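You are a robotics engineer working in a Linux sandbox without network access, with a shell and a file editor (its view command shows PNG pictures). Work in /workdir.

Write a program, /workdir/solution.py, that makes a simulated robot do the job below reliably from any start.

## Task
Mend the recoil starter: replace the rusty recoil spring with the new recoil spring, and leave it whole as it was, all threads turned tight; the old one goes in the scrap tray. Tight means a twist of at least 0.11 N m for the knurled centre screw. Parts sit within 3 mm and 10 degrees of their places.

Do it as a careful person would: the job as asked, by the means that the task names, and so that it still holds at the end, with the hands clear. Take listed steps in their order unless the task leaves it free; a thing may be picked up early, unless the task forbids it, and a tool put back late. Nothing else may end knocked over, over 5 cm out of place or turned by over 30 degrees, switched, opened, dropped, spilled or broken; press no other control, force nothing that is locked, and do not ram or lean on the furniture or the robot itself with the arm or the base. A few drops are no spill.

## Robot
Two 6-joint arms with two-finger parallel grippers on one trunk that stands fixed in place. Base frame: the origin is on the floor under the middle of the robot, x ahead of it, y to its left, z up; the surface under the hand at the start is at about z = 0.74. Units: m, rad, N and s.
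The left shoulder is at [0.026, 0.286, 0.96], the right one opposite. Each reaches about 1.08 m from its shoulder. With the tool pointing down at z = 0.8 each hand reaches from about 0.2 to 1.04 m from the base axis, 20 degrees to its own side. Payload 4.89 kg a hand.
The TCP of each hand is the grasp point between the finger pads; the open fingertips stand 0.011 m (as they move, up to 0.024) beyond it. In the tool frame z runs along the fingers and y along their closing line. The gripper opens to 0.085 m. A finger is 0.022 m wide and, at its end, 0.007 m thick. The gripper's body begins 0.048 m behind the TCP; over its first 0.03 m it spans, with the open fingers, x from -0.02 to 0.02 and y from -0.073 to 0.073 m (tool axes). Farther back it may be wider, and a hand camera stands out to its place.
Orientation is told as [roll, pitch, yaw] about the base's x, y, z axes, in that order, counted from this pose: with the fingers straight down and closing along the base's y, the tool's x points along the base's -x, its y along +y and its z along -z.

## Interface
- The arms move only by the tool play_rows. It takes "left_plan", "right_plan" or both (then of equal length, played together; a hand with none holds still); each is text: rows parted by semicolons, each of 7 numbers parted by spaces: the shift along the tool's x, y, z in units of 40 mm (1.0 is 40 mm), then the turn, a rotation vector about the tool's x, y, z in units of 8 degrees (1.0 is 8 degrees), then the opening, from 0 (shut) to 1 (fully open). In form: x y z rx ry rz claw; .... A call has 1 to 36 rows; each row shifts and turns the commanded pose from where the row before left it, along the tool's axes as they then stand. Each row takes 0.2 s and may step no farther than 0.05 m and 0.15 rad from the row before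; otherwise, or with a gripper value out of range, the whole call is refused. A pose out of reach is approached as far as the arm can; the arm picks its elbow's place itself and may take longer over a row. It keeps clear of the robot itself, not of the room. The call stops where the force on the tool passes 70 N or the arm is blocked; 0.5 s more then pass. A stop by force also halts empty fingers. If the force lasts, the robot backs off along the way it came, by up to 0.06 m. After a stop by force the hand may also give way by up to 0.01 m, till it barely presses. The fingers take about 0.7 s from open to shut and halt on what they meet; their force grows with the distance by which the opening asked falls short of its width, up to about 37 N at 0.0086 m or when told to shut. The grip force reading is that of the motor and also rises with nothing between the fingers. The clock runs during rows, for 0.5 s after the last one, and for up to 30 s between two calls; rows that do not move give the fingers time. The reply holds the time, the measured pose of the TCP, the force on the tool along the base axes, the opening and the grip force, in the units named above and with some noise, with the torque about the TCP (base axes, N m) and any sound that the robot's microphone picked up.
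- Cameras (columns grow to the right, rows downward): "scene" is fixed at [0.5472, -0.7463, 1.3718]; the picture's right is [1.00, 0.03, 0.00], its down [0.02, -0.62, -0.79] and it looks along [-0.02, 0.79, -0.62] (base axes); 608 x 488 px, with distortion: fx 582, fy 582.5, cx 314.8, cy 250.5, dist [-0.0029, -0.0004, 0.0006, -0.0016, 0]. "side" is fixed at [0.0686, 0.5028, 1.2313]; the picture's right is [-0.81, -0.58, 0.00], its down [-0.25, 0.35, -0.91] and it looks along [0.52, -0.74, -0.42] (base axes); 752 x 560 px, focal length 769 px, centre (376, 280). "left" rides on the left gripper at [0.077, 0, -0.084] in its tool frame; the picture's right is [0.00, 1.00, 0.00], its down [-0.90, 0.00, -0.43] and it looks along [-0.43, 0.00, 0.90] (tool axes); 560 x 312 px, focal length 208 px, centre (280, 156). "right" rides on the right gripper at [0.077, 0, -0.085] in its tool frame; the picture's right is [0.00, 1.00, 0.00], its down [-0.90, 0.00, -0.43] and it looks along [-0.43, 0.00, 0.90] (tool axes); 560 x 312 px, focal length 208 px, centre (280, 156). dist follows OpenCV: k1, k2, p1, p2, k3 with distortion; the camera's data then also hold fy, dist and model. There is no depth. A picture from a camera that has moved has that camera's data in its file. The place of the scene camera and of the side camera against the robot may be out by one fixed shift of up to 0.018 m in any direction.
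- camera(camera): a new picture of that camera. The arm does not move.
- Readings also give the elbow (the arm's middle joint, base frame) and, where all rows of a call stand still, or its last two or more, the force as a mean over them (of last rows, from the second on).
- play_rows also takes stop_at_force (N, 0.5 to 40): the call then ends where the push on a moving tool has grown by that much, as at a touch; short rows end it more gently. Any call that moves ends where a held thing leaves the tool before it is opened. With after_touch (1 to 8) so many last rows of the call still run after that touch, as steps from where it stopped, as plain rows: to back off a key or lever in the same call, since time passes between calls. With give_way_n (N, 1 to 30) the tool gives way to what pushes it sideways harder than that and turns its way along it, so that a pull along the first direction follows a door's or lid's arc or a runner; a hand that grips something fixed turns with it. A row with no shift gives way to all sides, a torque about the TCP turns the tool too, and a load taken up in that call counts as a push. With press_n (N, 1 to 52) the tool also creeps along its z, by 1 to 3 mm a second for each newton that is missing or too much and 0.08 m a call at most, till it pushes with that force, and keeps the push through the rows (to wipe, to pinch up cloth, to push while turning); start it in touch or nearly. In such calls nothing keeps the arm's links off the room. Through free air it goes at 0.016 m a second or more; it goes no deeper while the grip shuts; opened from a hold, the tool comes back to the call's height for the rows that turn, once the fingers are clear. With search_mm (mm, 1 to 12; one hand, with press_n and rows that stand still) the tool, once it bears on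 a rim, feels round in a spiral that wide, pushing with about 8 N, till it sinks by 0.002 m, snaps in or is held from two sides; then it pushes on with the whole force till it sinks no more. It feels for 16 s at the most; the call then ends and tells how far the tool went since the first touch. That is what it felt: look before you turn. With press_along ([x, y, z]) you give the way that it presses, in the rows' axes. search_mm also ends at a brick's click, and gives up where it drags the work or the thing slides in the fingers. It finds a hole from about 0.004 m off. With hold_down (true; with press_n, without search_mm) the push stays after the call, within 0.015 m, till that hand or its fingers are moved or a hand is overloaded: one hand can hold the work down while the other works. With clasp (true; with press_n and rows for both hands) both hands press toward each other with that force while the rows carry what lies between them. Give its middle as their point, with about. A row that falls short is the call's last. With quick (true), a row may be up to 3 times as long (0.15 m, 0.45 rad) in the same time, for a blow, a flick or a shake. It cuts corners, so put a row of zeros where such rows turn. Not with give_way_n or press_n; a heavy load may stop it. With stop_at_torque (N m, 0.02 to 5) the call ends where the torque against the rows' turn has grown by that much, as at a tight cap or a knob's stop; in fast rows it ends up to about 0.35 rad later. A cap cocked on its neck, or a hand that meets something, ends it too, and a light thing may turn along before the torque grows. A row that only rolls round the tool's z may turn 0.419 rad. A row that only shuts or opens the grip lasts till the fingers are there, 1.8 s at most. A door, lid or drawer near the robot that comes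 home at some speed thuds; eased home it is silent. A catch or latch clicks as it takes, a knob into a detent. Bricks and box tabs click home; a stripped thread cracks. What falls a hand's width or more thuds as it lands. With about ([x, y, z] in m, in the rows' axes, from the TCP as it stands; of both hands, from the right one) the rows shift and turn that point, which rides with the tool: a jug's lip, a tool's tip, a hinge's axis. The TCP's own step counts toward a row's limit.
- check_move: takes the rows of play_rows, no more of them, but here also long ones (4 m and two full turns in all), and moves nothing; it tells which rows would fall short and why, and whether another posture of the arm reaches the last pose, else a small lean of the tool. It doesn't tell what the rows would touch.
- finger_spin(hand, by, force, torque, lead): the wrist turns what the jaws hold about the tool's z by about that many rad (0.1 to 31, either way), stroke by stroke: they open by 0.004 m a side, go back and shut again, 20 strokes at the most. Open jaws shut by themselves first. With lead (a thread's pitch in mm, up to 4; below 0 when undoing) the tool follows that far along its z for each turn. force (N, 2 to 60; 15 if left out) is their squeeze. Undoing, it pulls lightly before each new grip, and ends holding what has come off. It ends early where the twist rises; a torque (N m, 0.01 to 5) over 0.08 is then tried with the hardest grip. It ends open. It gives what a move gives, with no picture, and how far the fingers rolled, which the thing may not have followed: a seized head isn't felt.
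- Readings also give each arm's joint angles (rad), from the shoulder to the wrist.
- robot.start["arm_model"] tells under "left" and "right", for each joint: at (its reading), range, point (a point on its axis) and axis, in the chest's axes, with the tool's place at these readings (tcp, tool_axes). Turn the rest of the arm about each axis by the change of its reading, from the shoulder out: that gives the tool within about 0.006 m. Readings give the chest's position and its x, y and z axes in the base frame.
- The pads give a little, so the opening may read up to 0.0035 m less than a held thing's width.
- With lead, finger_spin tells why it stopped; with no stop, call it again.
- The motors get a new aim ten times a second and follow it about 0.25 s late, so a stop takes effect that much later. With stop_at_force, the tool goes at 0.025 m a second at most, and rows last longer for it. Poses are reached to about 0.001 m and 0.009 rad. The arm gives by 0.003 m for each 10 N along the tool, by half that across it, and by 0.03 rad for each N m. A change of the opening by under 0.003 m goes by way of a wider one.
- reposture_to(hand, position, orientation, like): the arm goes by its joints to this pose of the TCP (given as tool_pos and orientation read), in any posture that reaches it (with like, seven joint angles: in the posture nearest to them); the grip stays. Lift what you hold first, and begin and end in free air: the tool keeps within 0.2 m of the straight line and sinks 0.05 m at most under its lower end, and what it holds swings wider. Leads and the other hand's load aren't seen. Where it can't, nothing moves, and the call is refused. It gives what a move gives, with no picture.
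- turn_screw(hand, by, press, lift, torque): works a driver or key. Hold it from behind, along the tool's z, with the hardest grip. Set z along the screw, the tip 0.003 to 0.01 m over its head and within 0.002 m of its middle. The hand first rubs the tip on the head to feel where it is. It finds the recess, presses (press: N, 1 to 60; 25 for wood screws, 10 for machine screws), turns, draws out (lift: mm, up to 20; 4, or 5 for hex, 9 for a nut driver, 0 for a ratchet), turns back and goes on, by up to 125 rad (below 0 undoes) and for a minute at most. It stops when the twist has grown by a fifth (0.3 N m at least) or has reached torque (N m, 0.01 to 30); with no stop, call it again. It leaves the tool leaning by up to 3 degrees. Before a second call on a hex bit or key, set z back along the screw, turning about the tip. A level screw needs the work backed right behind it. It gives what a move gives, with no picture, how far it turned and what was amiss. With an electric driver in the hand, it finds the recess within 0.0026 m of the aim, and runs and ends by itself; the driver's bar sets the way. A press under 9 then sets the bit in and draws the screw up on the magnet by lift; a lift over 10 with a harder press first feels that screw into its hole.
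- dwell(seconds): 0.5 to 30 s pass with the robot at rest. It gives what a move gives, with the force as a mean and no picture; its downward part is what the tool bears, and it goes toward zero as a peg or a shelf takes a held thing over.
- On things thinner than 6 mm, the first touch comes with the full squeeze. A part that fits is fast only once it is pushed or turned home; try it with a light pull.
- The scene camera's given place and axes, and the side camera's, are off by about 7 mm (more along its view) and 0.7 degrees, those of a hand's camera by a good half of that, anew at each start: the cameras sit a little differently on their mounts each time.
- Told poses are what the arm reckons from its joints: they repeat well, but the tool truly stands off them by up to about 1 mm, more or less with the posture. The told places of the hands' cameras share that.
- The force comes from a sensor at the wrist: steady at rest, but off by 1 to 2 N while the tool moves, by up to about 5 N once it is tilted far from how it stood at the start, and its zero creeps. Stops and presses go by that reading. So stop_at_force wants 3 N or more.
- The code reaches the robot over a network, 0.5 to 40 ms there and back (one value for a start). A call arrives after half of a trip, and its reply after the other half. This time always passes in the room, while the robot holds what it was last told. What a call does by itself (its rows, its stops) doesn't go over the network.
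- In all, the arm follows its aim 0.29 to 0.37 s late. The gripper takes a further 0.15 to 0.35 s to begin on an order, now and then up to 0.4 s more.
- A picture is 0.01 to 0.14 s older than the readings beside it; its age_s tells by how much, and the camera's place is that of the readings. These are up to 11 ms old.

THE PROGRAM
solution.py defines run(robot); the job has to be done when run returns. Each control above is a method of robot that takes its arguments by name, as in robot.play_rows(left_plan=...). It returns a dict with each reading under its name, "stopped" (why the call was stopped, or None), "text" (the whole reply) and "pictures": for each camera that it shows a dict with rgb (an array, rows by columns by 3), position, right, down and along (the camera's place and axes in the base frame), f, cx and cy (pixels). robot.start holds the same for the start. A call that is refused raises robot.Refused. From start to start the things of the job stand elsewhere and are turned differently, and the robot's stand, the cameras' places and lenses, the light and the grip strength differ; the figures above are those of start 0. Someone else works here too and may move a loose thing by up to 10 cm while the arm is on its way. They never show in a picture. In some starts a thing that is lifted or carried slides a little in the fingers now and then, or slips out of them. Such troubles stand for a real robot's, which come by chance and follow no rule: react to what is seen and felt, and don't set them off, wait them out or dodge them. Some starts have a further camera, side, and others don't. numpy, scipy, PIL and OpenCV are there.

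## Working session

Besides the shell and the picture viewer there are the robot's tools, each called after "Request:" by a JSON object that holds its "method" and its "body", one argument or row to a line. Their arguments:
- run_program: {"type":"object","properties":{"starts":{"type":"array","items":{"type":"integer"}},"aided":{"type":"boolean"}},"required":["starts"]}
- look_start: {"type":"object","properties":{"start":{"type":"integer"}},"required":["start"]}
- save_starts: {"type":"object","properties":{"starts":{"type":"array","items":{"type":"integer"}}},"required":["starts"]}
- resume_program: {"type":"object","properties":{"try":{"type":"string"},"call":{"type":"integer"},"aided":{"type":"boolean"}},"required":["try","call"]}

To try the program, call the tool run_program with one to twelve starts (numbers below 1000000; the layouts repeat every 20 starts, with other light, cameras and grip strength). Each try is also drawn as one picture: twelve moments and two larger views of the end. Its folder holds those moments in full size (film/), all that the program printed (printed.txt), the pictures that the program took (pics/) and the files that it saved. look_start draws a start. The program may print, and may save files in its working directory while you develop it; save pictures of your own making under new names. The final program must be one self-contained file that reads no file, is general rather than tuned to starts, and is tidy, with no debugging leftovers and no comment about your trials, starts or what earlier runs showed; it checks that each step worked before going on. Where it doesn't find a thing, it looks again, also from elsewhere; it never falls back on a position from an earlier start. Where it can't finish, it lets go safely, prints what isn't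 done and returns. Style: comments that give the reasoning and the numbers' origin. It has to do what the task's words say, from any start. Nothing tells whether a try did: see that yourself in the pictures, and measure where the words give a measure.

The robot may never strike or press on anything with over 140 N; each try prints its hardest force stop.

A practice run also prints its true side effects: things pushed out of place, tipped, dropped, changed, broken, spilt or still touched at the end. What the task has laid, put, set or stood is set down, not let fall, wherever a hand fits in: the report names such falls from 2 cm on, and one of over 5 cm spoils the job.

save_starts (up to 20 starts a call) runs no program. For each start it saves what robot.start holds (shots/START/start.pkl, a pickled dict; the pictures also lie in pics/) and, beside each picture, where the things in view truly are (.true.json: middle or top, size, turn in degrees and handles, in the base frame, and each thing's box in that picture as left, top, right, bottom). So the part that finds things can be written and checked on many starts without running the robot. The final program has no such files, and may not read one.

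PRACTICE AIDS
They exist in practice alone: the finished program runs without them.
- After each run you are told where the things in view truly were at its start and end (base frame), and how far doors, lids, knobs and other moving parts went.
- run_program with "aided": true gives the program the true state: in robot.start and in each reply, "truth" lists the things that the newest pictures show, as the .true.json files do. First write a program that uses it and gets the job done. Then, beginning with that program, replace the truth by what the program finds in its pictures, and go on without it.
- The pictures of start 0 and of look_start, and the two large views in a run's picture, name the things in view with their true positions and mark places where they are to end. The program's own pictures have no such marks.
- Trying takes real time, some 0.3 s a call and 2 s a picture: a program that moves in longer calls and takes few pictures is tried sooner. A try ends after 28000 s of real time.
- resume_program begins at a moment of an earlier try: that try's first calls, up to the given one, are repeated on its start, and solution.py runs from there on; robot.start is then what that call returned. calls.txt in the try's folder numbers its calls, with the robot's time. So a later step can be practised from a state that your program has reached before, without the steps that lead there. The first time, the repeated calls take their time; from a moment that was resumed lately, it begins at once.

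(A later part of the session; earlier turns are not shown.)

```bash
cd /workdir; sed -n 1030,1320p main.py
```

```text
        self.arm.move(self.arm.tcp - 0.035 * self.arm.axes[:, 2], guard=2 * TOUCH)

    def expect(self, part, xy, z, within):
        if detect(self.arm.look(), part, xy, within, z) is None:
            raise Setback(f"the {part.name} does not show where it was put")

    def withdraw(self):
        """Set down what is held where it is, open the fingers, which may have shut on the post, and rise."""
        arm = self.arm
        if self.holding():
            arm.move_to_height(BENCH_Z, guard=TOUCH)
        if arm.claw == 0:
            self.let_go(max(arm.width + 0.014, 0.03))
        if arm.tcp[2] < LOW_Z - 0.002 and arm.move_to_height(LOW_Z, guard=3 * TOUCH):
            raise GiveUp("the hand is caught")

    def shift(self, part, put):
        """Take a part from wherever it is and put it away, afresh after each setback."""
        failed_takes = failed_puts = 0
        for _ in range(12):
            try:
                if self.holding() and failed_puts >= 2:     # the grip itself may be at fault
                    failed_puts = 0
                    self.set_aside()
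                if not self.holding():
                    self.withdraw()
                    failed_takes += 1
                    if failed_takes > 2:
                        if part is OLD_SPRING and self.lies_in_tray(part):
                            return      # it has fallen where it belongs, out of the fingers' way
                        self.set_upright(part, even_if_level=failed_takes > 3)
                    self.take(part)
                    failed_takes = failed_puts = 0
                put(part)
                return
            except Setback as setback:
                failed_puts += 1
                self.jolted |= part is REEL
                print(f"Trying again: {setback}.")
        raise GiveUp(f"the {part.name} could not be put in its place")

    def set_aside(self):
        part = self.held.part
        (self.into_stand if part is SCREW else self.onto_bench)(part)

    # ------------------------------------------------------------ parts that have fallen over

    def set_upright(self, part, even_if_level):
        """Find a part however it lies, and turn it in stages till it stands on the bench or in its stand."""
        lane, twists = None, [0, math.pi / 2, math.pi / 4, -math.pi / 4]
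        for _ in range(8):
            pose, view = self.hunt(part)
            standing = slant_of(axes_of(pose))[1] < part.square and any(
                apart(pose, xy) < within and abs(pose[2] - z) < 0.004 for xy, within, z in self.rests(part, pose))
            if standing and not even_if_level:
                return
            lane = self.find_lane() if lane is None else lane
            try:
                if self.turn_over(part, pose, view, lane, twists[0]) == 0:
                    return
                even_if_level, twists = False, sorted(twists, key=abs)
            except Setback as setback:
                print(f"Trying again: {setback}.")
                twists.append(twists.pop(0))    # the fingers may find room another way round
            self.withdraw()
        raise GiveUp(f"the {part.name} cannot be set upright")

    def turn_over(self, part, pose, view, lane, twist):
        """Take a part with the hand leaning toward its top, put it down leaning the other way, and give
        the tilt that it has then. Only the lane has room to lean far, so it may have to be laid there first."""
        along = -self.arm.side * math.pi / 2
        axis = axes_of(pose)[:, 2]
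        middle = pose[:3] + part.middle * axis
        heading, tilt = slant_of(axes_of(pose))
        if len(part.body) == 1 and axis @ aslant(along, 0.3)[:, 2] < 0:     # either face may be up
            heading, tilt = heading + math.pi, math.pi - tilt
        in_lane = apart(pose, lane) < 0.04
        if abs(wrap(tilt, math.pi / 2)) < part.square:
            tilt = round(tilt / (math.pi / 2)) * math.pi / 2
        if tilt in (0, math.pi):
            heading = along if in_lane else roomy_yaw(view, part, pose)
        if tilt < LEAN_IN_CLUTTER + LEAN_BACK:
            lean, later = min(tilt, LEAN_IN_CLUTTER), 0
        elif part is REEL:
            raise GiveUp("the rope reel has fallen over and shed its pawls")
        elif in_lane and abs(wrap(heading - along)) < 0.4 and not twist:
            # A disc on its edge holds the camera higher, so the hand can lean back till the disc topples.
            back = LEAN_BACK * (1.5 if part.radius > 0.02 and tilt > 2 else 1)
            lean, later = LEAN_IN_LANE, max(0, tilt - LEAN_IN_LANE - back)
        else:
            lean, later = 0, tilt
        if part is REEL:
            twist = wrap(pawl_yaw(view, pose) - heading, math.pi)
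        lying = aslant(heading, tilt)
        self.take_fallen(part, pose_of(middle - part.middle * lying[:, 2], lying),
                         aslant(heading, lean) @ about_z(twist) @ DOWN, aslant(heading, tilt - later)[:, 2])
        if part is SCREW and later == 0:
            self.insert(part, self.stand, SOCKET_TOP + SHANK, SOCKET_TOP, np.eye(3))
        else:
            self.carry(lane, aslant(along, later))
            self.lower_onto(BENCH_Z - 0.01)     # by touch, as it may not sit in the fingers as reckoned
        self.release()
        return later

    def take_fallen(self, part, pose, axes, later_up):
        arm = self.arm
        tcp, width = fallen_grip(part, pose, axes, later_up)
        arm.grip(width + 0.014)
        arm.travel(point(tcp - 0.02 * axes[:, 2], max(LOW_Z, tcp[2] + 0.04)), axes)
        self.reach_for(part, tcp, axes, short=0.005)
        self.close_on(part, pose)
        if arm.width > 0.008:   # it may have swung round as the fingers shut
            self.held = self.held._replace(width=arm.width)
        self.check_grip()

    # ------------------------------------------------------------ putting things away

    def onto_bench(self, part):
        spot = self.bench_spot(part)
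        self.carry(spot)
        if self.lower(BENCH_Z) > 0.006:
            del self.spots[part]
            raise Setback(f"something lies where the {part.name} was to go")
        self.release()
        self.expect(part, spot, BENCH_Z, 0.015)

    def insert(self, part, xy, mouth, seat, axes=None):
        """Lower a part over a post or into a hole, which it meets at the height mouth."""
        self.carry(xy, axes)
        self.arm.settle(*self.hand_for(point(xy, mouth + 0.004), about_z(self.held_pose()[5])))
        for _ in range(4):
            if self.lower(seat) < 0.003:
                return
            self.arm.feel_for_hole()    # it bears on a rim, or on the step of the post
            self.check_grip()
        raise Setback(f"the {part.name} does not go home")

    def into_stand(self, part):
        self.insert(part, self.stand, SOCKET_TOP + SHANK, SOCKET_TOP, np.eye(3))
        self.release()
        self.expect(part, self.stand, SOCKET_TOP, 0.003)

    def onto_post(self, part):
        axes = None
        if part is REEL:    # turned as it was; its two pawls make a half turn the same
            now = self.held_pose()[5]
            axes = about_z(now + wrap(self.reel_yaw - now, math.pi))
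        self.insert(part, self.post, POST_TOP, part.seat, axes)
        self.release()
        self.expect(part, self.post, part.seat, 0.003)

    def coil_onto_post(self, part):
        # The fingertips stay over the pawls, and the coil slides the last 8 mm down the post.
        self.insert(part, self.post, POST_TOP, part.seat + 0.013, about_z(self.reel_yaw))
        self.release()

    def coil_home(self):
        if not self.coil_rides:
            self.shift(COIL, self.coil_onto_post)

    def tray_approach(self):
        """The held spring's axes, tilted no more than it takes to reach the tray's floor with 15 mm in hand."""
        if apart(self.tray, self.arm.base) < REACH:
            return np.eye(3)
        yaw = self.arm.bearing(self.tray)
        farther = point(self.tray, TRAY_FLOOR) + 0.015 * about_z(yaw)[:, 0]
        for lean in np.arange(0, 0.61, 0.05):
            if self.arm.reaches(*self.hand_for(farther, aslant(yaw, -lean))):
                return aslant(yaw, -lean)
        raise GiveUp("the scrap tray is out of reach")

    def into_tray(self, part):
        arm = self.arm
        self.lift()
        for _ in range(3):      # the tray is loose, so see that it is still under the hand
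            self.carry(self.tray, self.tray_approach())
            view = arm.look()
            view.hide(part, self.held_pose())
            tray = detect(view, TRAY, self.tray, 0.15)
            if tray is None:
                self.onto_bench(part)
                self.tray = self.seek(TRAY, self.tray)
                raise Setback("the scrap tray was not where it had been")
            moved, self.tray = apart(tray, self.tray), tray
            if moved < 0.008:
                break
        if self.lower_onto(TRAY_FLOOR) > 0.008:
            raise Setback("the rusty spring met something above the tray's floor")
        self.release()
        arm.move_to_height(LOW_Z + 0.03)
        view = arm.look()
        tray = detect(view, TRAY, self.tray, 0.15)
        self.tray = self.seek(TRAY, self.tray) if tray is None else tray
        if detect(view, part, self.tray, 0.05, TRAY_FLOOR) is None:
            raise Setback("the rusty spring does not show in the tray")

    # ------------------------------------------------------------ the screw's thread

    def straddle_screw(self):
        """Set the open fingers square about the screw's head, and give its pose.
        The wrist drifts while it spins, so this comes before each spell of turning."""
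        self.let_go(SCREW.opening)
        pose = np.array([*self.post, SCREW.seat + np.clip(self.raised, 0, THREAD), 0, 0, 0])
        self.arm.move(point(self.post, self.arm.tcp[2]), DOWN)
        self.arm.settle(pose[:3] + SCREW.grip * UP, DOWN)
        return pose

    def unscrew(self):
        arm = self.arm
        self.withdraw()
        self.look_down(self.post)
        for _ in range(12):
            pose = self.straddle_screw()
            if self.raised > THREAD:    # it should be free: a light pull tells
                self.close_on(SCREW, pose)
                if not self.holding() or not arm.move_to_height(arm.tcp[2] + 0.005, guard=TOUCH):
                    return
                self.straddle_screw()
            # Past the thread's expected end go on by half turns, so that a free screw is not left rattling.
            angle = float(np.clip((THREAD - self.raised) / RISE_PER_RAD + 3, 3, 31))
            self.raised += arm.spin(-angle, force=30, torque=0.5) * RISE_PER_RAD
            if arm.claw == 0:           # it has come off, and is held
                self.raised = THREAD
                return self.close_on(SCREW, pose_of(arm.tcp - SCREW.grip * UP, arm.axes @ DOWN))
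        raise GiveUp("the centre screw does not come off")

    def bears_twist(self):
        """Twist the screw slowly and feel whether it stands firm at more than the torque asked for."""
        arm = self.arm
        self.close_on(SCREW, self.straddle_screw())
        self.check_grip()
        stopped = arm.play(30 * [[0, 0, 0, 0, 0, 0.02 / math.radians(8)]], stop_at_torque=TIGHT)
        arm.aim = arm.tcp, arm.axes
        self.let_go(SCREW.opening)
        return "torque" in (stopped or "")

    def screw_home(self):
        arm = self.arm
        if self.raised >= THREAD:
            self.shift(SCREW, lambda part: self.insert(part, self.post, POST_TOP + SHANK, part.seat + THREAD))
            self.raised, self.held, self.seen[SCREW] = THREAD, None, self.post
        for _ in range(8):
            if self.raised < THREAD:
                self.straddle_screw()
            self.raised -= arm.spin(31, force=15, torque=TIGHT) * RISE_PER_RAD
            if "nothing" in (arm.reading["stopped"] or ""):
                self.raised = THREAD
                raise Setback("the screw is not between the fingers")
            if arm.reading["stopped"] and self.raised < 0.0015 and self.bears_twist():
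                return
        raise GiveUp("the centre screw does not come tight")

    def finish(self):
        """Set down whatever is still held, and take the hand clear."""
        try:
            if self.holding():
                self.set_aside()
        except (Setback, GiveUp) as trouble:
            print(f"The part in the fingers is set down where it is: {trouble}.")
        self.withdraw()
        self.arm.move_to_height(max(self.arm.tcp[2], 1.0))


def persist(step):
    for _ in range(2):
        try:
            return step()
        except Setback as setback:
            print(f"Trying again: {setback}.")
    step()


def run(robot):
    job = Job(robot)
    steps = job.steps()
    try:
        while steps:
            persist(steps[0][1])
            steps.pop(0)
        print("The starter is mended, and the rusty spring is in the scrap tray.")
    except (Setback, GiveUp, robot.Refused) as trouble:
        print(f"Stopped: {trouble}. Not done: {'; '.join(name for name, _ in steps)}.")
    try:
        job.finish()
    except (Setback, GiveUp, robot.Refused) as trouble:
        print(f"The hand could not be taken clear: {trouble}.")
```

```bash
cd /workdir; cp main.py dev/main_v4.py; cp main.py solution.py; awk 'length>120' main.py | wc -l; python -m pyflakes main.py 2>&1 | head
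```

```text
0
python3.13: No module named pyflakes
```

Request:
{"method": "run_program", "body": {
  "starts": [400,401,402,403,404,405,406,407,408,409]
}}

```text
start 400: the program ran to its end; ended at 702 s after 206 calls; force stops 0; side effects: none; picture: runs/046_start400/film.png
truly, at the start (base frame, m): new recoil spring middle [0.454, 0.042, 0.747], turned -13.0 degrees; rope reel middle [0.61, 0.02, 0.785], turned -90.0 degrees; yellow starter pawl middle [0.61, 0.002, 0.8], turned -90.0 degrees; yellow starter pawl middle [0.61, 0.039, 0.8], turned 90.0 degrees; friction coil middle [0.61, 0.02, 0.801], turned -90.0 degrees; cam plate middle [0.61, 0.02, 0.815], turned -90.0 degrees; knurled centre screw middle [0.61, 0.02, 0.823], turned -90.0 degrees; scrap tray top [0.57, -0.285, 0.744], turned 90.0 degrees; scrap tray middle [0.57, -0.285, 0.754], turned -90.0 degrees; starter leaflet middle [0.849, -0.084, 0.873], turned -77.0 degrees; bronze pivot bush middle [0.64, -0.62, 0.757], turned -90.0 degrees; rubber damper middle [0.698, -0.62, 0.756], turned -90.0 degrees; blue retaining cap middle [0.756, -0.62, 0.754], turned -90.0 degrees; bronze pivot bush middle [0.64, -0.67, 0.757], turned -90.0 degrees; rubber damper middle [0.698, -0.67, 0.756], turned -90.0 degrees
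truly, at the end (base frame, m): new recoil spring middle [0.611, 0.02, 0.761], turned -14.0 degrees; rope reel middle [0.61, 0.02, 0.785], turned -91.0 degrees; yellow starter pawl middle [0.61, 0.002, 0.8], turned -91.0 degrees; yellow starter pawl middle [0.61, 0.039, 0.8], turned 89.0 degrees; friction coil middle [0.61, 0.02, 0.801], turned -91.0 degrees; cam plate middle [0.611, 0.02, 0.815], turned -90.0 degrees; knurled centre screw middle [0.61, 0.02, 0.823], turned -11.0 degrees; rusty recoil spring middle [0.57, -0.285, 0.75], turned -90.0 degrees; scrap tray top [0.57, -0.285, 0.744], turned 90.0 degrees; starter leaflet middle [0.849, -0.084, 0.873], turned -77.0 degrees; scrap tray middle [0.57, -0.285, 0.754], turned -90.0 degrees; bronze pivot bush middle [0.64, -0.62, 0.757], turned -90.0 degrees
The starter is mended, and the rusty spring is in the scrap tray.

start 401: the program ran to its end; ended at 737 s after 217 calls; force stops 0; side effects: none; picture: runs/046_start401/film.png
truly, at the start (base frame, m): new recoil spring middle [0.64, -0.095, 0.747], turned -176.0 degrees; rope reel middle [0.71, 0.12, 0.785], turned -90.0 degrees; yellow starter pawl middle [0.71, 0.102, 0.8], turned -90.0 degrees; yellow starter pawl middle [0.71, 0.138, 0.8], turned 90.0 degrees; friction coil middle [0.71, 0.12, 0.801], turned -90.0 degrees; cam plate middle [0.71, 0.12, 0.815], turned -90.0 degrees; knurled centre screw middle [0.71, 0.12, 0.823], turned -90.0 degrees; scrap tray top [0.506, -0.076, 0.744], turned -88.0 degrees; scrap tray middle [0.506, -0.076, 0.754], turned 92.0 degrees; bronze pivot bush middle [0.74, -0.52, 0.757], turned -90.0 degrees; rubber damper middle [0.798, -0.52, 0.756], turned -90.0 degrees
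truly, at the end (base frame, m): new recoil spring middle [0.71, 0.12, 0.761], turned -176.0 degrees; rope reel middle [0.711, 0.12, 0.785], turned -91.0 degrees; yellow starter pawl middle [0.711, 0.102, 0.8], turned -91.0 degrees; yellow starter pawl middle [0.711, 0.139, 0.8], turned 89.0 degrees; friction coil middle [0.71, 0.12, 0.801], turned -91.0 degrees; cam plate middle [0.71, 0.12, 0.815], turned -90.0 degrees; knurled centre screw middle [0.71, 0.12, 0.823], turned 79.0 degrees; rusty recoil spring middle [0.506, -0.075, 0.75], turned -90.0 degrees; scrap tray top [0.506, -0.076, 0.744], turned -88.0 degrees; starter leaflet middle [0.935, 0.215, 0.873], turned -77.0 degrees; scrap tray middle [0.506, -0.076, 0.754], turned 92.0 degrees
The starter is mended, and the rusty spring is in the scrap tray.

start 402: the program ran to its end; ended at 694 s after 201 calls; force stops 0; side effects: none; picture: runs/046_start402/film.png
truly, at the start (base frame, m): new recoil spring middle [0.431, -0.125, 0.747], turned 6.0 degrees; rope reel middle [0.51, 0.02, 0.785], turned -90.0 degrees; yellow starter pawl middle [0.51, 0.002, 0.8], turned -90.0 degrees; yellow starter pawl middle [0.51, 0.039, 0.8], turned 90.0 degrees; cam plate middle [0.51, 0.02, 0.815], turned -90.0 degrees; knurled centre screw middle [0.51, 0.02, 0.823], turned -90.0 degrees; scrap tray top [0.47, -0.285, 0.744], turned 90.0 degrees; scrap tray middle [0.47, -0.285, 0.754], turned -90.0 degrees; rubber damper middle [0.598, -0.62, 0.756], turned -90.0 degrees; starter grips carton middle [0.95, 0.35, 0.78], turned -83.0 degrees; bronze pivot bush middle [0.54, -0.62, 0.757], turned -90.0 degrees; blue retaining cap middle [0.656, -0.62, 0.754], turned -90.0 degrees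; starter leaflet middle [0.754, -0.097, 0.873], turned -106.0 degrees; rubber damper middle [0.598, -0.67, 0.756], turned -90.0 degrees; bronze pivot bush middle [0.54, -0.67, 0.757], turned -90.0 degrees; blue retaining cap middle [0.656, -0.67, 0.754], turned -90.0 degrees
truly, at the end (base frame, m): new recoil spring middle [0.51, 0.02, 0.761], turned 6.0 degrees; rope reel middle [0.51, 0.02, 0.785], turned -89.0 degrees; yellow starter pawl middle [0.511, 0.002, 0.8], turned -89.0 degrees; yellow starter pawl middle [0.51, 0.039, 0.8], turned 91.0 degrees; friction coil middle [0.51, 0.02, 0.801], turned -89.0 degrees; cam plate middle [0.51, 0.02, 0.815], turned -90.0 degrees; knurled centre screw middle [0.51, 0.02, 0.823], turned 81.0 degrees; rusty recoil spring middle [0.471, -0.285, 0.75], turned -90.0 degrees; scrap tray top [0.47, -0.285, 0.744], turned 90.0 degrees; starter leaflet middle [0.754, -0.097, 0.873], turned -106.0 degrees; scrap tray middle [0.47, -0.285, 0.754], turned -90.0 degrees; bronze pivot bush middle [0.54, -0.62, 0.757], turned -90.0 degrees; bronze pivot bush middle [0.54, -0.67, 0.757], turned -90.0 degrees; rubber damper middle [0.598, -0.62, 0.756], turned -90.0 degrees; rubber damper middle [0.598, -0.67, 0.756], turned -90.0 degrees
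The starter is mended, and the rusty spring is in the scrap tray.

start 403: the program ran to its end; ended at 751 s after 216 calls; force stops 0; side effects: none; picture: runs/046_start403/film.png
truly, at the start (base frame, m): new recoil spring middle [0.389, -0.006, 0.747], turned 168.0 degrees; rope reel middle [0.56, 0.17, 0.785], turned -90.0 degrees; yellow starter pawl middle [0.56, 0.152, 0.8], turned -90.0 degrees; yellow starter pawl middle [0.56, 0.188, 0.8], turned 90.0 degrees; cam plate middle [0.56, 0.17, 0.815], turned -90.0 degrees; knurled centre screw middle [0.56, 0.17, 0.823], turned -90.0 degrees; scrap tray top [0.52, -0.135, 0.744], turned 90.0 degrees; scrap tray middle [0.52, -0.135, 0.754], turned -90.0 degrees; starter leaflet middle [0.866, 0.128, 0.873], turned -87.0 degrees
truly, at the end (base frame, m): new recoil spring middle [0.56, 0.17, 0.761], turned 167.0 degrees; rope reel middle [0.559, 0.17, 0.785], turned -88.0 degrees; yellow starter pawl middle [0.56, 0.151, 0.8], turned -88.0 degrees; yellow starter pawl middle [0.559, 0.189, 0.8], turned 92.0 degrees; friction coil middle [0.56, 0.17, 0.801], turned -89.0 degrees; cam plate middle [0.56, 0.169, 0.815], turned -90.0 degrees; knurled centre screw middle [0.56, 0.17, 0.823], turned 79.0 degrees; rusty recoil spring middle [0.52, -0.138, 0.75], turned -90.0 degrees; scrap tray top [0.52, -0.135, 0.744], turned 90.0 degrees; starter leaflet middle [0.866, 0.128, 0.873], turned -87.0 degrees; scrap tray middle [0.52, -0.135, 0.754], turned -90.0 degrees; bronze pivot bush middle [0.59, -0.52, 0.757], turned -90.0 degrees; bronze pivot bush middle [0.59, -0.47, 0.757], turned -90.0 degrees; rubber damper middle [0.648, -0.52, 0.756], turned -90.0 degrees; rubber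 damper middle [0.648, -0.47, 0.756], turned -90.0 degrees
The starter is mended, and the rusty spring is in the scrap tray.

start 404: the program ran to its end; ended at 949 s after 307 calls; force stops 0; side effects: none; picture: runs/046_start404/film.png
truly, at the start (base frame, m): new recoil spring middle [0.375, 0.118, 0.747], turned 137.0 degrees; rope reel middle [0.51, 0.12, 0.785], turned -90.0 degrees; yellow starter pawl middle [0.51, 0.102, 0.8], turned -90.0 degrees; yellow starter pawl middle [0.51, 0.138, 0.8], turned 90.0 degrees; cam plate middle [0.51, 0.12, 0.815], turned -90.0 degrees; knurled centre screw middle [0.51, 0.12, 0.823], turned -90.0 degrees; scrap tray top [0.47, -0.185, 0.744], turned 90.0 degrees; scrap tray middle [0.47, -0.185, 0.754], turned -90.0 degrees; starter leaflet middle [0.784, 0.071, 0.873], turned -99.0 degrees
truly, at the end (base frame, m): new recoil spring middle [0.511, 0.12, 0.761], turned 136.0 degrees; rope reel middle [0.51, 0.12, 0.785], turned -91.0 degrees; yellow starter pawl middle [0.51, 0.102, 0.8], turned -91.0 degrees; yellow starter pawl middle [0.511, 0.139, 0.8], turned 88.0 degrees; friction coil middle [0.51, 0.12, 0.801], turned -91.0 degrees; cam plate middle [0.51, 0.121, 0.815], turned -91.0 degrees; knurled centre screw middle [0.51, 0.12, 0.823], turned -83.0 degrees; rusty recoil spring middle [0.471, -0.185, 0.75], turned -98.0 degrees; scrap tray top [0.47, -0.185, 0.744], turned 90.0 degrees; starter leaflet middle [0.784, 0.071, 0.873], turned -99.0 degrees; scrap tray middle [0.47, -0.185, 0.754], turned -90.0 degrees; bronze pivot bush middle [0.54, -0.57, 0.757], turned -90.0 degrees; bronze pivot bush middle [0.54, -0.52, 0.757], turned -90.0 degrees; rubber damper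 middle [0.598, -0.57, 0.756], turned -90.0 degrees; rubber damper middle [0.598, -0.52, 0.756], turned -90.0 degrees; needle bearing middle [0.656, -0.67, 0.773], turned -90.0 degrees
Trying again: stopped in row 10 (left hand): the held thing left the tool; the commanded pose is now the measured one.
Trying again: the centre screw does not stand where it was.
Trying again: the centre screw does not stand where it was.
Trying again: something is in the way.
Trying again: something is in the way.
Trying again: something is in the way.
The starter is mended, and the rusty spring is in the scrap tray.

start 405: the program ran to its end; ended at 711 s after 214 calls; force stops 0; side effects: none; picture: runs/046_start405/film.png
truly, at the start (base frame, m): new recoil spring middle [0.314, -0.028, 0.747], turned -146.0 degrees; rope reel middle [0.51, 0.02, 0.785], turned -90.0 degrees; yellow starter pawl middle [0.51, 0.002, 0.8], turned -90.0 degrees; yellow starter pawl middle [0.51, 0.039, 0.8], turned 90.0 degrees; cam plate middle [0.51, 0.02, 0.815], turned -90.0 degrees; knurled centre screw middle [0.51, 0.02, 0.823], turned -90.0 degrees; scrap tray top [0.47, -0.285, 0.744], turned 90.0 degrees; starter leaflet middle [0.797, -0.001, 0.873], turned -78.0 degrees; scrap tray middle [0.47, -0.285, 0.754], turned -90.0 degrees; blue retaining cap middle [0.656, -0.62, 0.754], turned -90.0 degrees; rubber damper middle [0.598, -0.62, 0.756], turned -90.0 degrees; bronze pivot bush middle [0.54, -0.62, 0.757], turned -90.0 degrees; blue retaining cap middle [0.656, -0.67, 0.754], turned -90.0 degrees; rubber damper middle [0.598, -0.67, 0.756], turned -90.0 degrees
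truly, at the end (base frame, m): new recoil spring middle [0.51, 0.021, 0.761], turned -147.0 degrees; rope reel middle [0.51, 0.021, 0.785], turned -88.0 degrees; yellow starter pawl middle [0.511, 0.002, 0.8], turned -88.0 degrees; yellow starter pawl middle [0.509, 0.039, 0.8], turned 92.0 degrees; friction coil middle [0.51, 0.02, 0.801], turned -88.0 degrees; cam plate middle [0.51, 0.02, 0.815], turned -90.0 degrees; knurled centre screw middle [0.51, 0.02, 0.823], turned -32.0 degrees; rusty recoil spring middle [0.469, -0.287, 0.75], turned -90.0 degrees; scrap tray top [0.47, -0.285, 0.744], turned 90.0 degrees; starter leaflet middle [0.797, -0.001, 0.873], turned -78.0 degrees; scrap tray middle [0.47, -0.285, 0.754], turned -90.0 degrees; bronze pivot bush middle [0.54, -0.62, 0.757], turned -90.0 degrees; bronze pivot bush middle [0.54, -0.67, 0.757], turned -90.0 degrees; rubber damper middle [0.598, -0.62, 0.756], turned -90.0 degrees; rubber damper middle [0.598, -0.67, 0.756], turned -90.0 degrees
Trying again: the new spring is no longer where it was.
The starter is mended, and the rusty spring is in the scrap tray.

start 406: the program ran to its end; ended at 739 s after 219 calls; force stops 0; side effects: none; picture: runs/046_start406/film.png
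truly, at the start (base frame, m): new recoil spring middle [0.386, 0.041, 0.747], turned -140.0 degrees; rope reel middle [0.56, 0.17, 0.785], turned -90.0 degrees; yellow starter pawl middle [0.56, 0.152, 0.8], turned -90.0 degrees; yellow starter pawl middle [0.56, 0.188, 0.8], turned 90.0 degrees; cam plate middle [0.56, 0.17, 0.815], turned -90.0 degrees; knurled centre screw middle [0.56, 0.17, 0.823], turned -90.0 degrees; scrap tray top [0.52, -0.135, 0.744], turned 90.0 degrees; scrap tray middle [0.52, -0.135, 0.754], turned -90.0 degrees; starter leaflet middle [0.867, 0.076, 0.873], turned -107.0 degrees
truly, at the end (base frame, m): new recoil spring middle [0.56, 0.17, 0.761], turned -140.0 degrees; rope reel middle [0.56, 0.17, 0.785], turned -90.0 degrees; yellow starter pawl middle [0.56, 0.152, 0.8], turned -90.0 degrees; yellow starter pawl middle [0.56, 0.189, 0.8], turned 90.0 degrees; cam plate middle [0.56, 0.17, 0.815], turned -90.0 degrees; knurled centre screw middle [0.56, 0.17, 0.823], turned 80.0 degrees; rusty recoil spring middle [0.519, -0.138, 0.75], turned -90.0 degrees; scrap tray top [0.52, -0.135, 0.744], turned 90.0 degrees; starter leaflet middle [0.867, 0.076, 0.873], turned -107.0 degrees; scrap tray middle [0.52, -0.135, 0.754], turned -90.0 degrees; bronze pivot bush middle [0.59, -0.52, 0.757], turned -90.0 degrees; bronze pivot bush middle [0.59, -0.47, 0.757], turned -90.0 degrees; rubber damper middle [0.648, -0.52, 0.756], turned -90.0 degrees; rubber damper middle [0.648, -0.47, 0.756], turned -90.0 degrees
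The starter is mended, and the rusty spring is in the scrap tray.

start 407: the program ran to its end; ended at 714 s after 218 calls; force stops 0; side effects: none; picture: runs/046_start407/film.png
truly, at the start (base frame, m): new recoil spring middle [0.473, 0.163, 0.747], turned -139.0 degrees; rope reel middle [0.66, 0.17, 0.785], turned -90.0 degrees; yellow starter pawl middle [0.66, 0.152, 0.8], turned -90.0 degrees; yellow starter pawl middle [0.66, 0.188, 0.8], turned 90.0 degrees; cam plate middle [0.66, 0.17, 0.815], turned -90.0 degrees; knurled centre screw middle [0.66, 0.17, 0.823], turned -90.0 degrees; scrap tray top [0.62, -0.135, 0.744], turned 90.0 degrees; scrap tray middle [0.62, -0.135, 0.754], turned -90.0 degrees
truly, at the end (base frame, m): new recoil spring middle [0.66, 0.169, 0.761], turned -137.0 degrees; rope reel middle [0.66, 0.17, 0.785], turned -89.0 degrees; yellow starter pawl middle [0.66, 0.151, 0.8], turned -89.0 degrees; friction coil middle [0.66, 0.17, 0.801], turned -89.0 degrees; cam plate middle [0.66, 0.17, 0.815], turned -90.0 degrees; knurled centre screw middle [0.66, 0.17, 0.823], turned 7.0 degrees; rusty recoil spring middle [0.619, -0.136, 0.75], turned -90.0 degrees; scrap tray top [0.62, -0.135, 0.744], turned 90.0 degrees; starter leaflet middle [0.931, 0.099, 0.873], turned -87.0 degrees; scrap tray middle [0.62, -0.135, 0.754], turned -90.0 degrees
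Trying again: the cam plate is no longer where it was.
The starter is mended, and the rusty spring is in the scrap tray.

start 408: the program ran to its end; ended at 728 s after 217 calls; force stops 0; side effects: none; picture: runs/046_start408/film.png
truly, at the start (base frame, m): new recoil spring middle [0.344, 0.135, 0.747], turned 15.0 degrees; rope reel middle [0.51, 0.22, 0.785], turned -90.0 degrees; yellow starter pawl middle [0.51, 0.202, 0.8], turned -90.0 degrees; yellow starter pawl middle [0.51, 0.239, 0.8], turned 90.0 degrees; cam plate middle [0.51, 0.22, 0.815], turned -90.0 degrees; knurled centre screw middle [0.51, 0.22, 0.823], turned -90.0 degrees; scrap tray top [0.47, -0.085, 0.744], turned 90.0 degrees; scrap tray middle [0.47, -0.085, 0.754], turned -90.0 degrees; starter leaflet middle [0.764, 0.108, 0.873], turned -82.0 degrees
truly, at the end (base frame, m): new recoil spring middle [0.51, 0.221, 0.761], turned 15.0 degrees; rope reel middle [0.51, 0.22, 0.785], turned -91.0 degrees; yellow starter pawl middle [0.51, 0.201, 0.8], turned -91.0 degrees; yellow starter pawl middle [0.51, 0.238, 0.8], turned 89.0 degrees; friction coil middle [0.51, 0.22, 0.801], turned -91.0 degrees; cam plate middle [0.51, 0.22, 0.815], turned -90.0 degrees; knurled centre screw middle [0.51, 0.22, 0.823], turned 82.0 degrees; rusty recoil spring middle [0.47, -0.087, 0.75], turned -90.0 degrees; scrap tray top [0.47, -0.085, 0.744], turned 90.0 degrees; starter leaflet middle [0.764, 0.108, 0.873], turned -82.0 degrees; scrap tray middle [0.47, -0.085, 0.754], turned -90.0 degrees; bronze pivot bush middle [0.54, -0.47, 0.757], turned -90.0 degrees; bronze pivot bush middle [0.54, -0.42, 0.757], turned -90.0 degrees; rubber damper middle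 [0.598, -0.47, 0.756], turned -90.0 degrees; needle bearing middle [0.656, -0.57, 0.773], turned -90.0 degrees; rubber damper middle [0.598, -0.42, 0.756], turned -90.0 degrees
The starter is mended, and the rusty spring is in the scrap tray.

start 409: the program ran to its end; ended at 777 s after 222 calls; force stops 0; side effects: none; picture: runs/046_start409/film.png
truly, at the start (base frame, m): new recoil spring middle [0.464, -0.01, 0.747], turned -30.0 degrees; rope reel middle [0.56, 0.17, 0.785], turned -90.0 degrees; yellow starter pawl middle [0.56, 0.152, 0.8], turned -90.0 degrees; yellow starter pawl middle [0.56, 0.189, 0.8], turned 90.0 degrees; friction coil middle [0.56, 0.17, 0.801], turned -90.0 degrees; cam plate middle [0.56, 0.17, 0.815], turned -90.0 degrees; knurled centre screw middle [0.56, 0.17, 0.823], turned -90.0 degrees; scrap tray top [0.52, -0.135, 0.744], turned 90.0 degrees; scrap tray middle [0.52, -0.135, 0.754], turned -90.0 degrees; starter leaflet middle [0.791, 0.112, 0.873], turned -104.0 degrees
truly, at the end (base frame, m): new recoil spring middle [0.56, 0.171, 0.761], turned -30.0 degrees; rope reel middle [0.56, 0.17, 0.785], turned -89.0 degrees; yellow starter pawl middle [0.56, 0.151, 0.8], turned -89.0 degrees; yellow starter pawl middle [0.559, 0.188, 0.8], turned 91.0 degrees; friction coil middle [0.56, 0.17, 0.801], turned -89.0 degrees; cam plate middle [0.561, 0.17, 0.815], turned -90.0 degrees; knurled centre screw middle [0.56, 0.17, 0.823], turned -110.0 degrees; rusty recoil spring middle [0.52, -0.135, 0.75], turned -90.0 degrees; scrap tray top [0.52, -0.135, 0.744], turned 90.0 degrees; starter leaflet middle [0.791, 0.112, 0.873], turned -104.0 degrees; scrap tray middle [0.52, -0.135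, 0.754], turned -90.0 degrees; bronze pivot bush middle [0.59, -0.52, 0.757], turned -90.0 degrees; bronze pivot bush middle [0.59, -0.47, 0.757], turned -90.0 degrees; rubber damper middle [0.648, -0.52, 0.756], turned -90.0 degrees; rubber damper middle [0.648, -0.47, 0.756], turned -90.0 degrees
The starter is mended, and the rusty spring is in the scrap tray.
```

View /workdir/runs/046_start407/film.png

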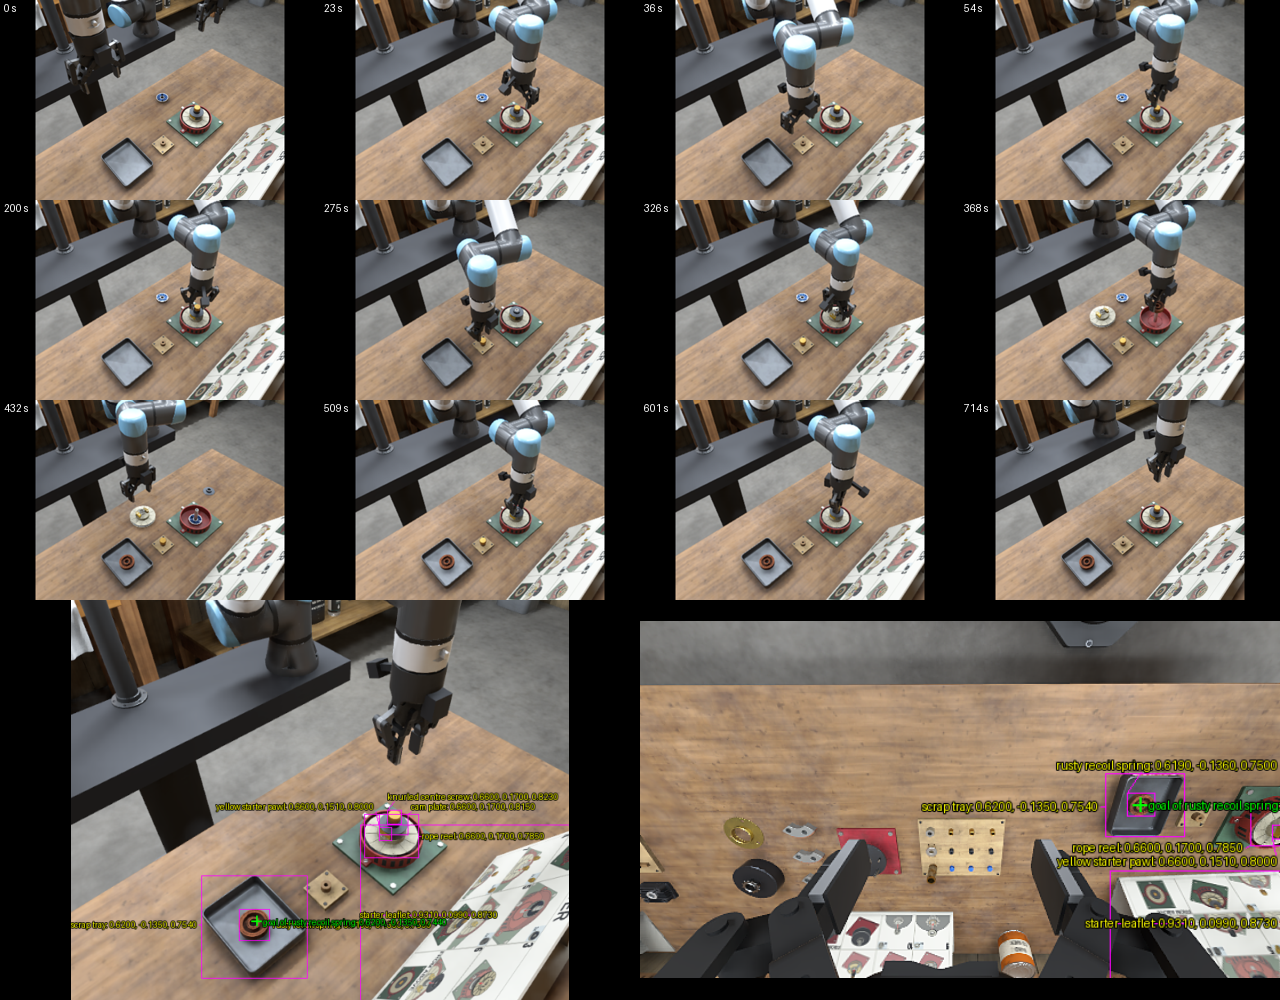

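View /workdir/runs/046_start404/film.png

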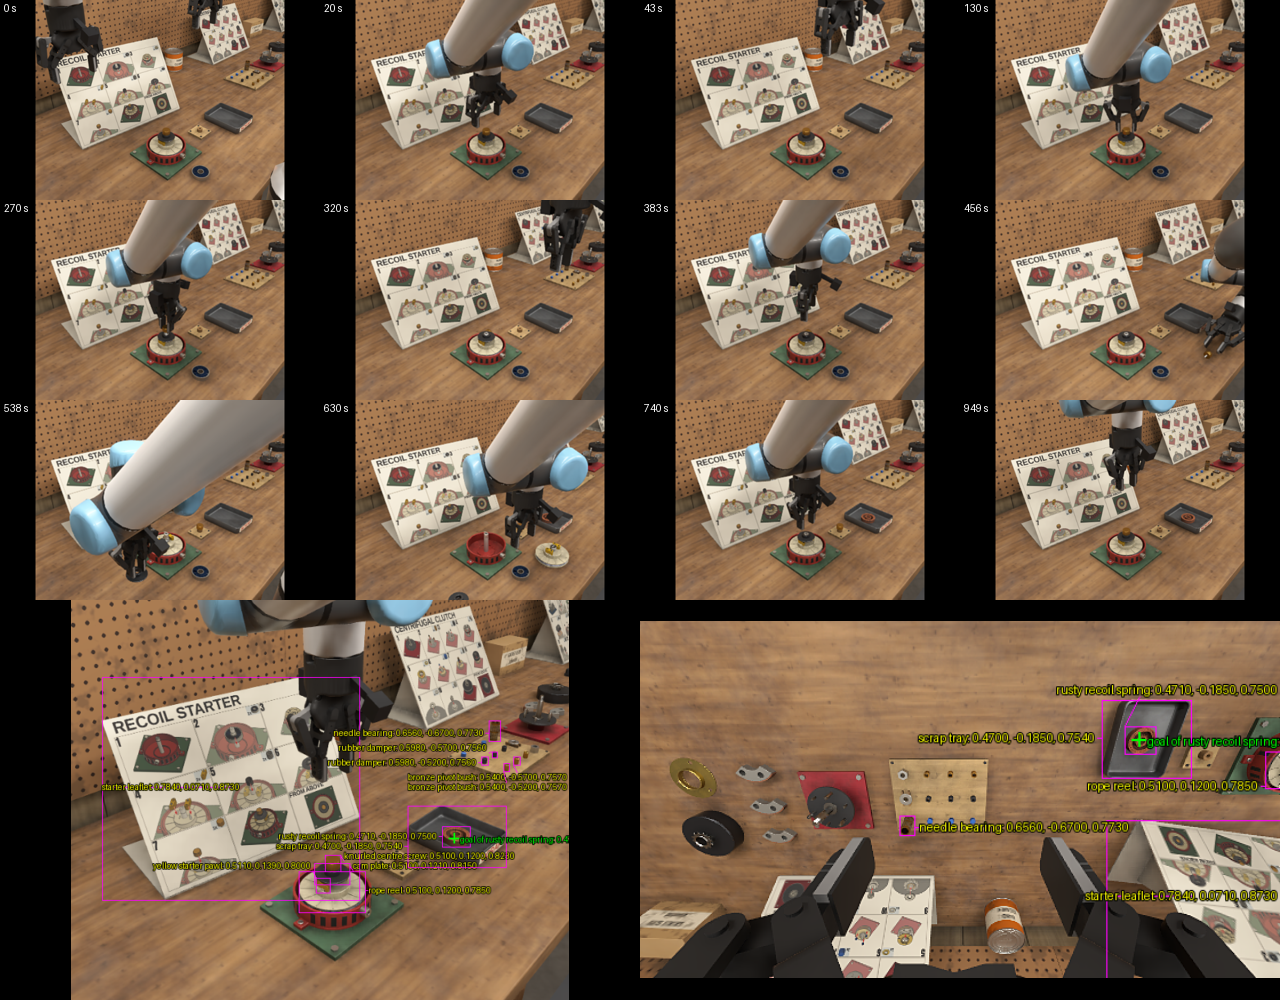

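```bash
cd /workdir; ls runs/046_start404 runs/046_start404/film; ls runs/046_start404/pics | grep png | tr '\n' ' '; cut -c1-160 runs/046_start404/calls.txt | sed -n 25,75p
```

```text
runs/046_start404:
calls.txt
film
film.png
pics
printed.txt
solution.py

runs/046_start404/film:
00_0s.png
01_20s.png
02_43s.png
03_130s.png
04_270s.png
05_320s.png
06_383s.png
07_456s.png
08_538s.png
09_630s.png
10_740s.png
11_949s.png
000_left.png 000_right.png 000_scene.png 000_side.png 008_left.png 012_left.png 016_left.png 019_left.png 022_left.png 025_left.png 028_left.png 033_left.png 036_left.png 040_left.png 043_left.png 070_left.png 073_left.png 077_left.png 079_left.png 081_left.png 084_left.png 086_left.png 088_left.png 092_left.png 101_left.png 104_left.png 106_left.png 114_left.png 116_left.png 118_left.png 126_left.png 128_left.png 130_left.png 146_left.png 148_left.png 150_left.png 171_left.png 174_left.png 185_left.png 189_left.png 194_left.png 204_left.png 208_left.png 211_left.png 221_left.png 225_left.png 229_left.png 236_left.png 241_left.png 246_left.png 249_left.png 260_left.png 265_left.png 268_left.png 281_left.png 285_left.png 290_left.png 303_left.png 307_left.png 310_left.png 25 40.7 s play_rows
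26 43.2 s play_rows
27 43.2 s camera
28 44.2 s play_rows
29 46.7 s play_rows
30 46.7 s camera
31 47.9 s play_rows
32 50.4 s play_rows
33 50.4 s camera
34 52.4 s play_rows
35 55.3 s play_rows
36 55.3 s camera
37 56.9 s play_rows
38 58.2 s play_rows
39 60.7 s play_rows
40 129.9 s finger_spin
41 131.8 s play_rows
42 136.3 s play_rows
43 137.6 s play_rows
44 207.4 s finger_spin
45 209.0 s play_rows
46 213.5 s play_rows
47 214.8 s play_rows
48 216.1 s play_rows
49 217.4 s play_rows
50 269.9 s finger_spin
51 270.8 s play_rows
52 272.5 s play_rows
53 274.9 s play_rows
54 276.4 s play_rows
55 277.9 s play_rows
56 279.2 s play_rows
57 281.3 s play_rows
58 281.3 s camera
59 282.2 s play_rows
60 283.6 s play_rows
61 283.6 s camera
62 285.1 s play_rows
63 288.6 s play_rows
64 288.6 s camera
65 292.1 s play_rows
66 292.2 s camera
67 295.7 s play_rows
68 295.7 s camera
69 302.9 s play_rows
70 302.9 s camera
71 306.4 s play_rows
72 306.4 s camera
73 309.9 s play_rows
74 310.0 s camera
75 312.2 s play_rows
```

```bash
cd /workdir; cat mont.py; ls runs/046_start407/pics | grep png | tail -12 | tr '\n' ' '; python - <<'E'
from PIL import Image
import glob
fs=sorted(glob.glob('runs/046_start407/pics/*_left.png'))[-9:]
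W=Image.new('RGB',(3*560,3*312))
for i,f in enumerate(fs): W.paste(Image.open(f),((i%3)*560,(i//3)*312))
W.save('m.png')
fs=[f'runs/046_start404/pics/{n:03d}_left.png' for n in (70,84,86,88,101,104,106,114,116,118,128,148)]
W=Image.new('RGB',(3*560,4*312))
for i,f in enumerate(fs): W.paste(Image.open(f),((i%3)*560,(i//3)*312))
W.save('m2.png')
E
```

```text
import sys, numpy as np
from PIL import Image, ImageDraw
def mont(files, cols, out, scale=1.0, labels=None):
    ims=[Image.open(f).convert('RGB') if isinstance(f,str) else Image.fromarray(f) for f in files]
    ims=[i.resize((int(i.width*scale),int(i.height*scale)),Image.LANCZOS) for i in ims]
    w=max(i.width for i in ims);h=max(i.height for i in ims)
    rows=(len(ims)+cols-1)//cols
    M=Image.new('RGB',(w*cols,h*rows))
    d=ImageDraw.Draw(M)
    for k,i in enumerate(ims):
        M.paste(i,((k%cols)*w,(k//cols)*h))
        d.text(((k%cols)*w+3,(k//cols)*h+3),str(labels[k] if labels else k),fill=(255,255,0))
    M.save(out)
if __name__=='__main__':
    mont(sys.argv[4:],int(sys.argv[2]),sys.argv[1],float(sys.argv[3]))
156_left.png 161_left.png 164_left.png 177_left.png 181_left.png 186_left.png 191_left.png 193_left.png 196_left.png 207_left.png 211_left.png 214_left.png 
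```

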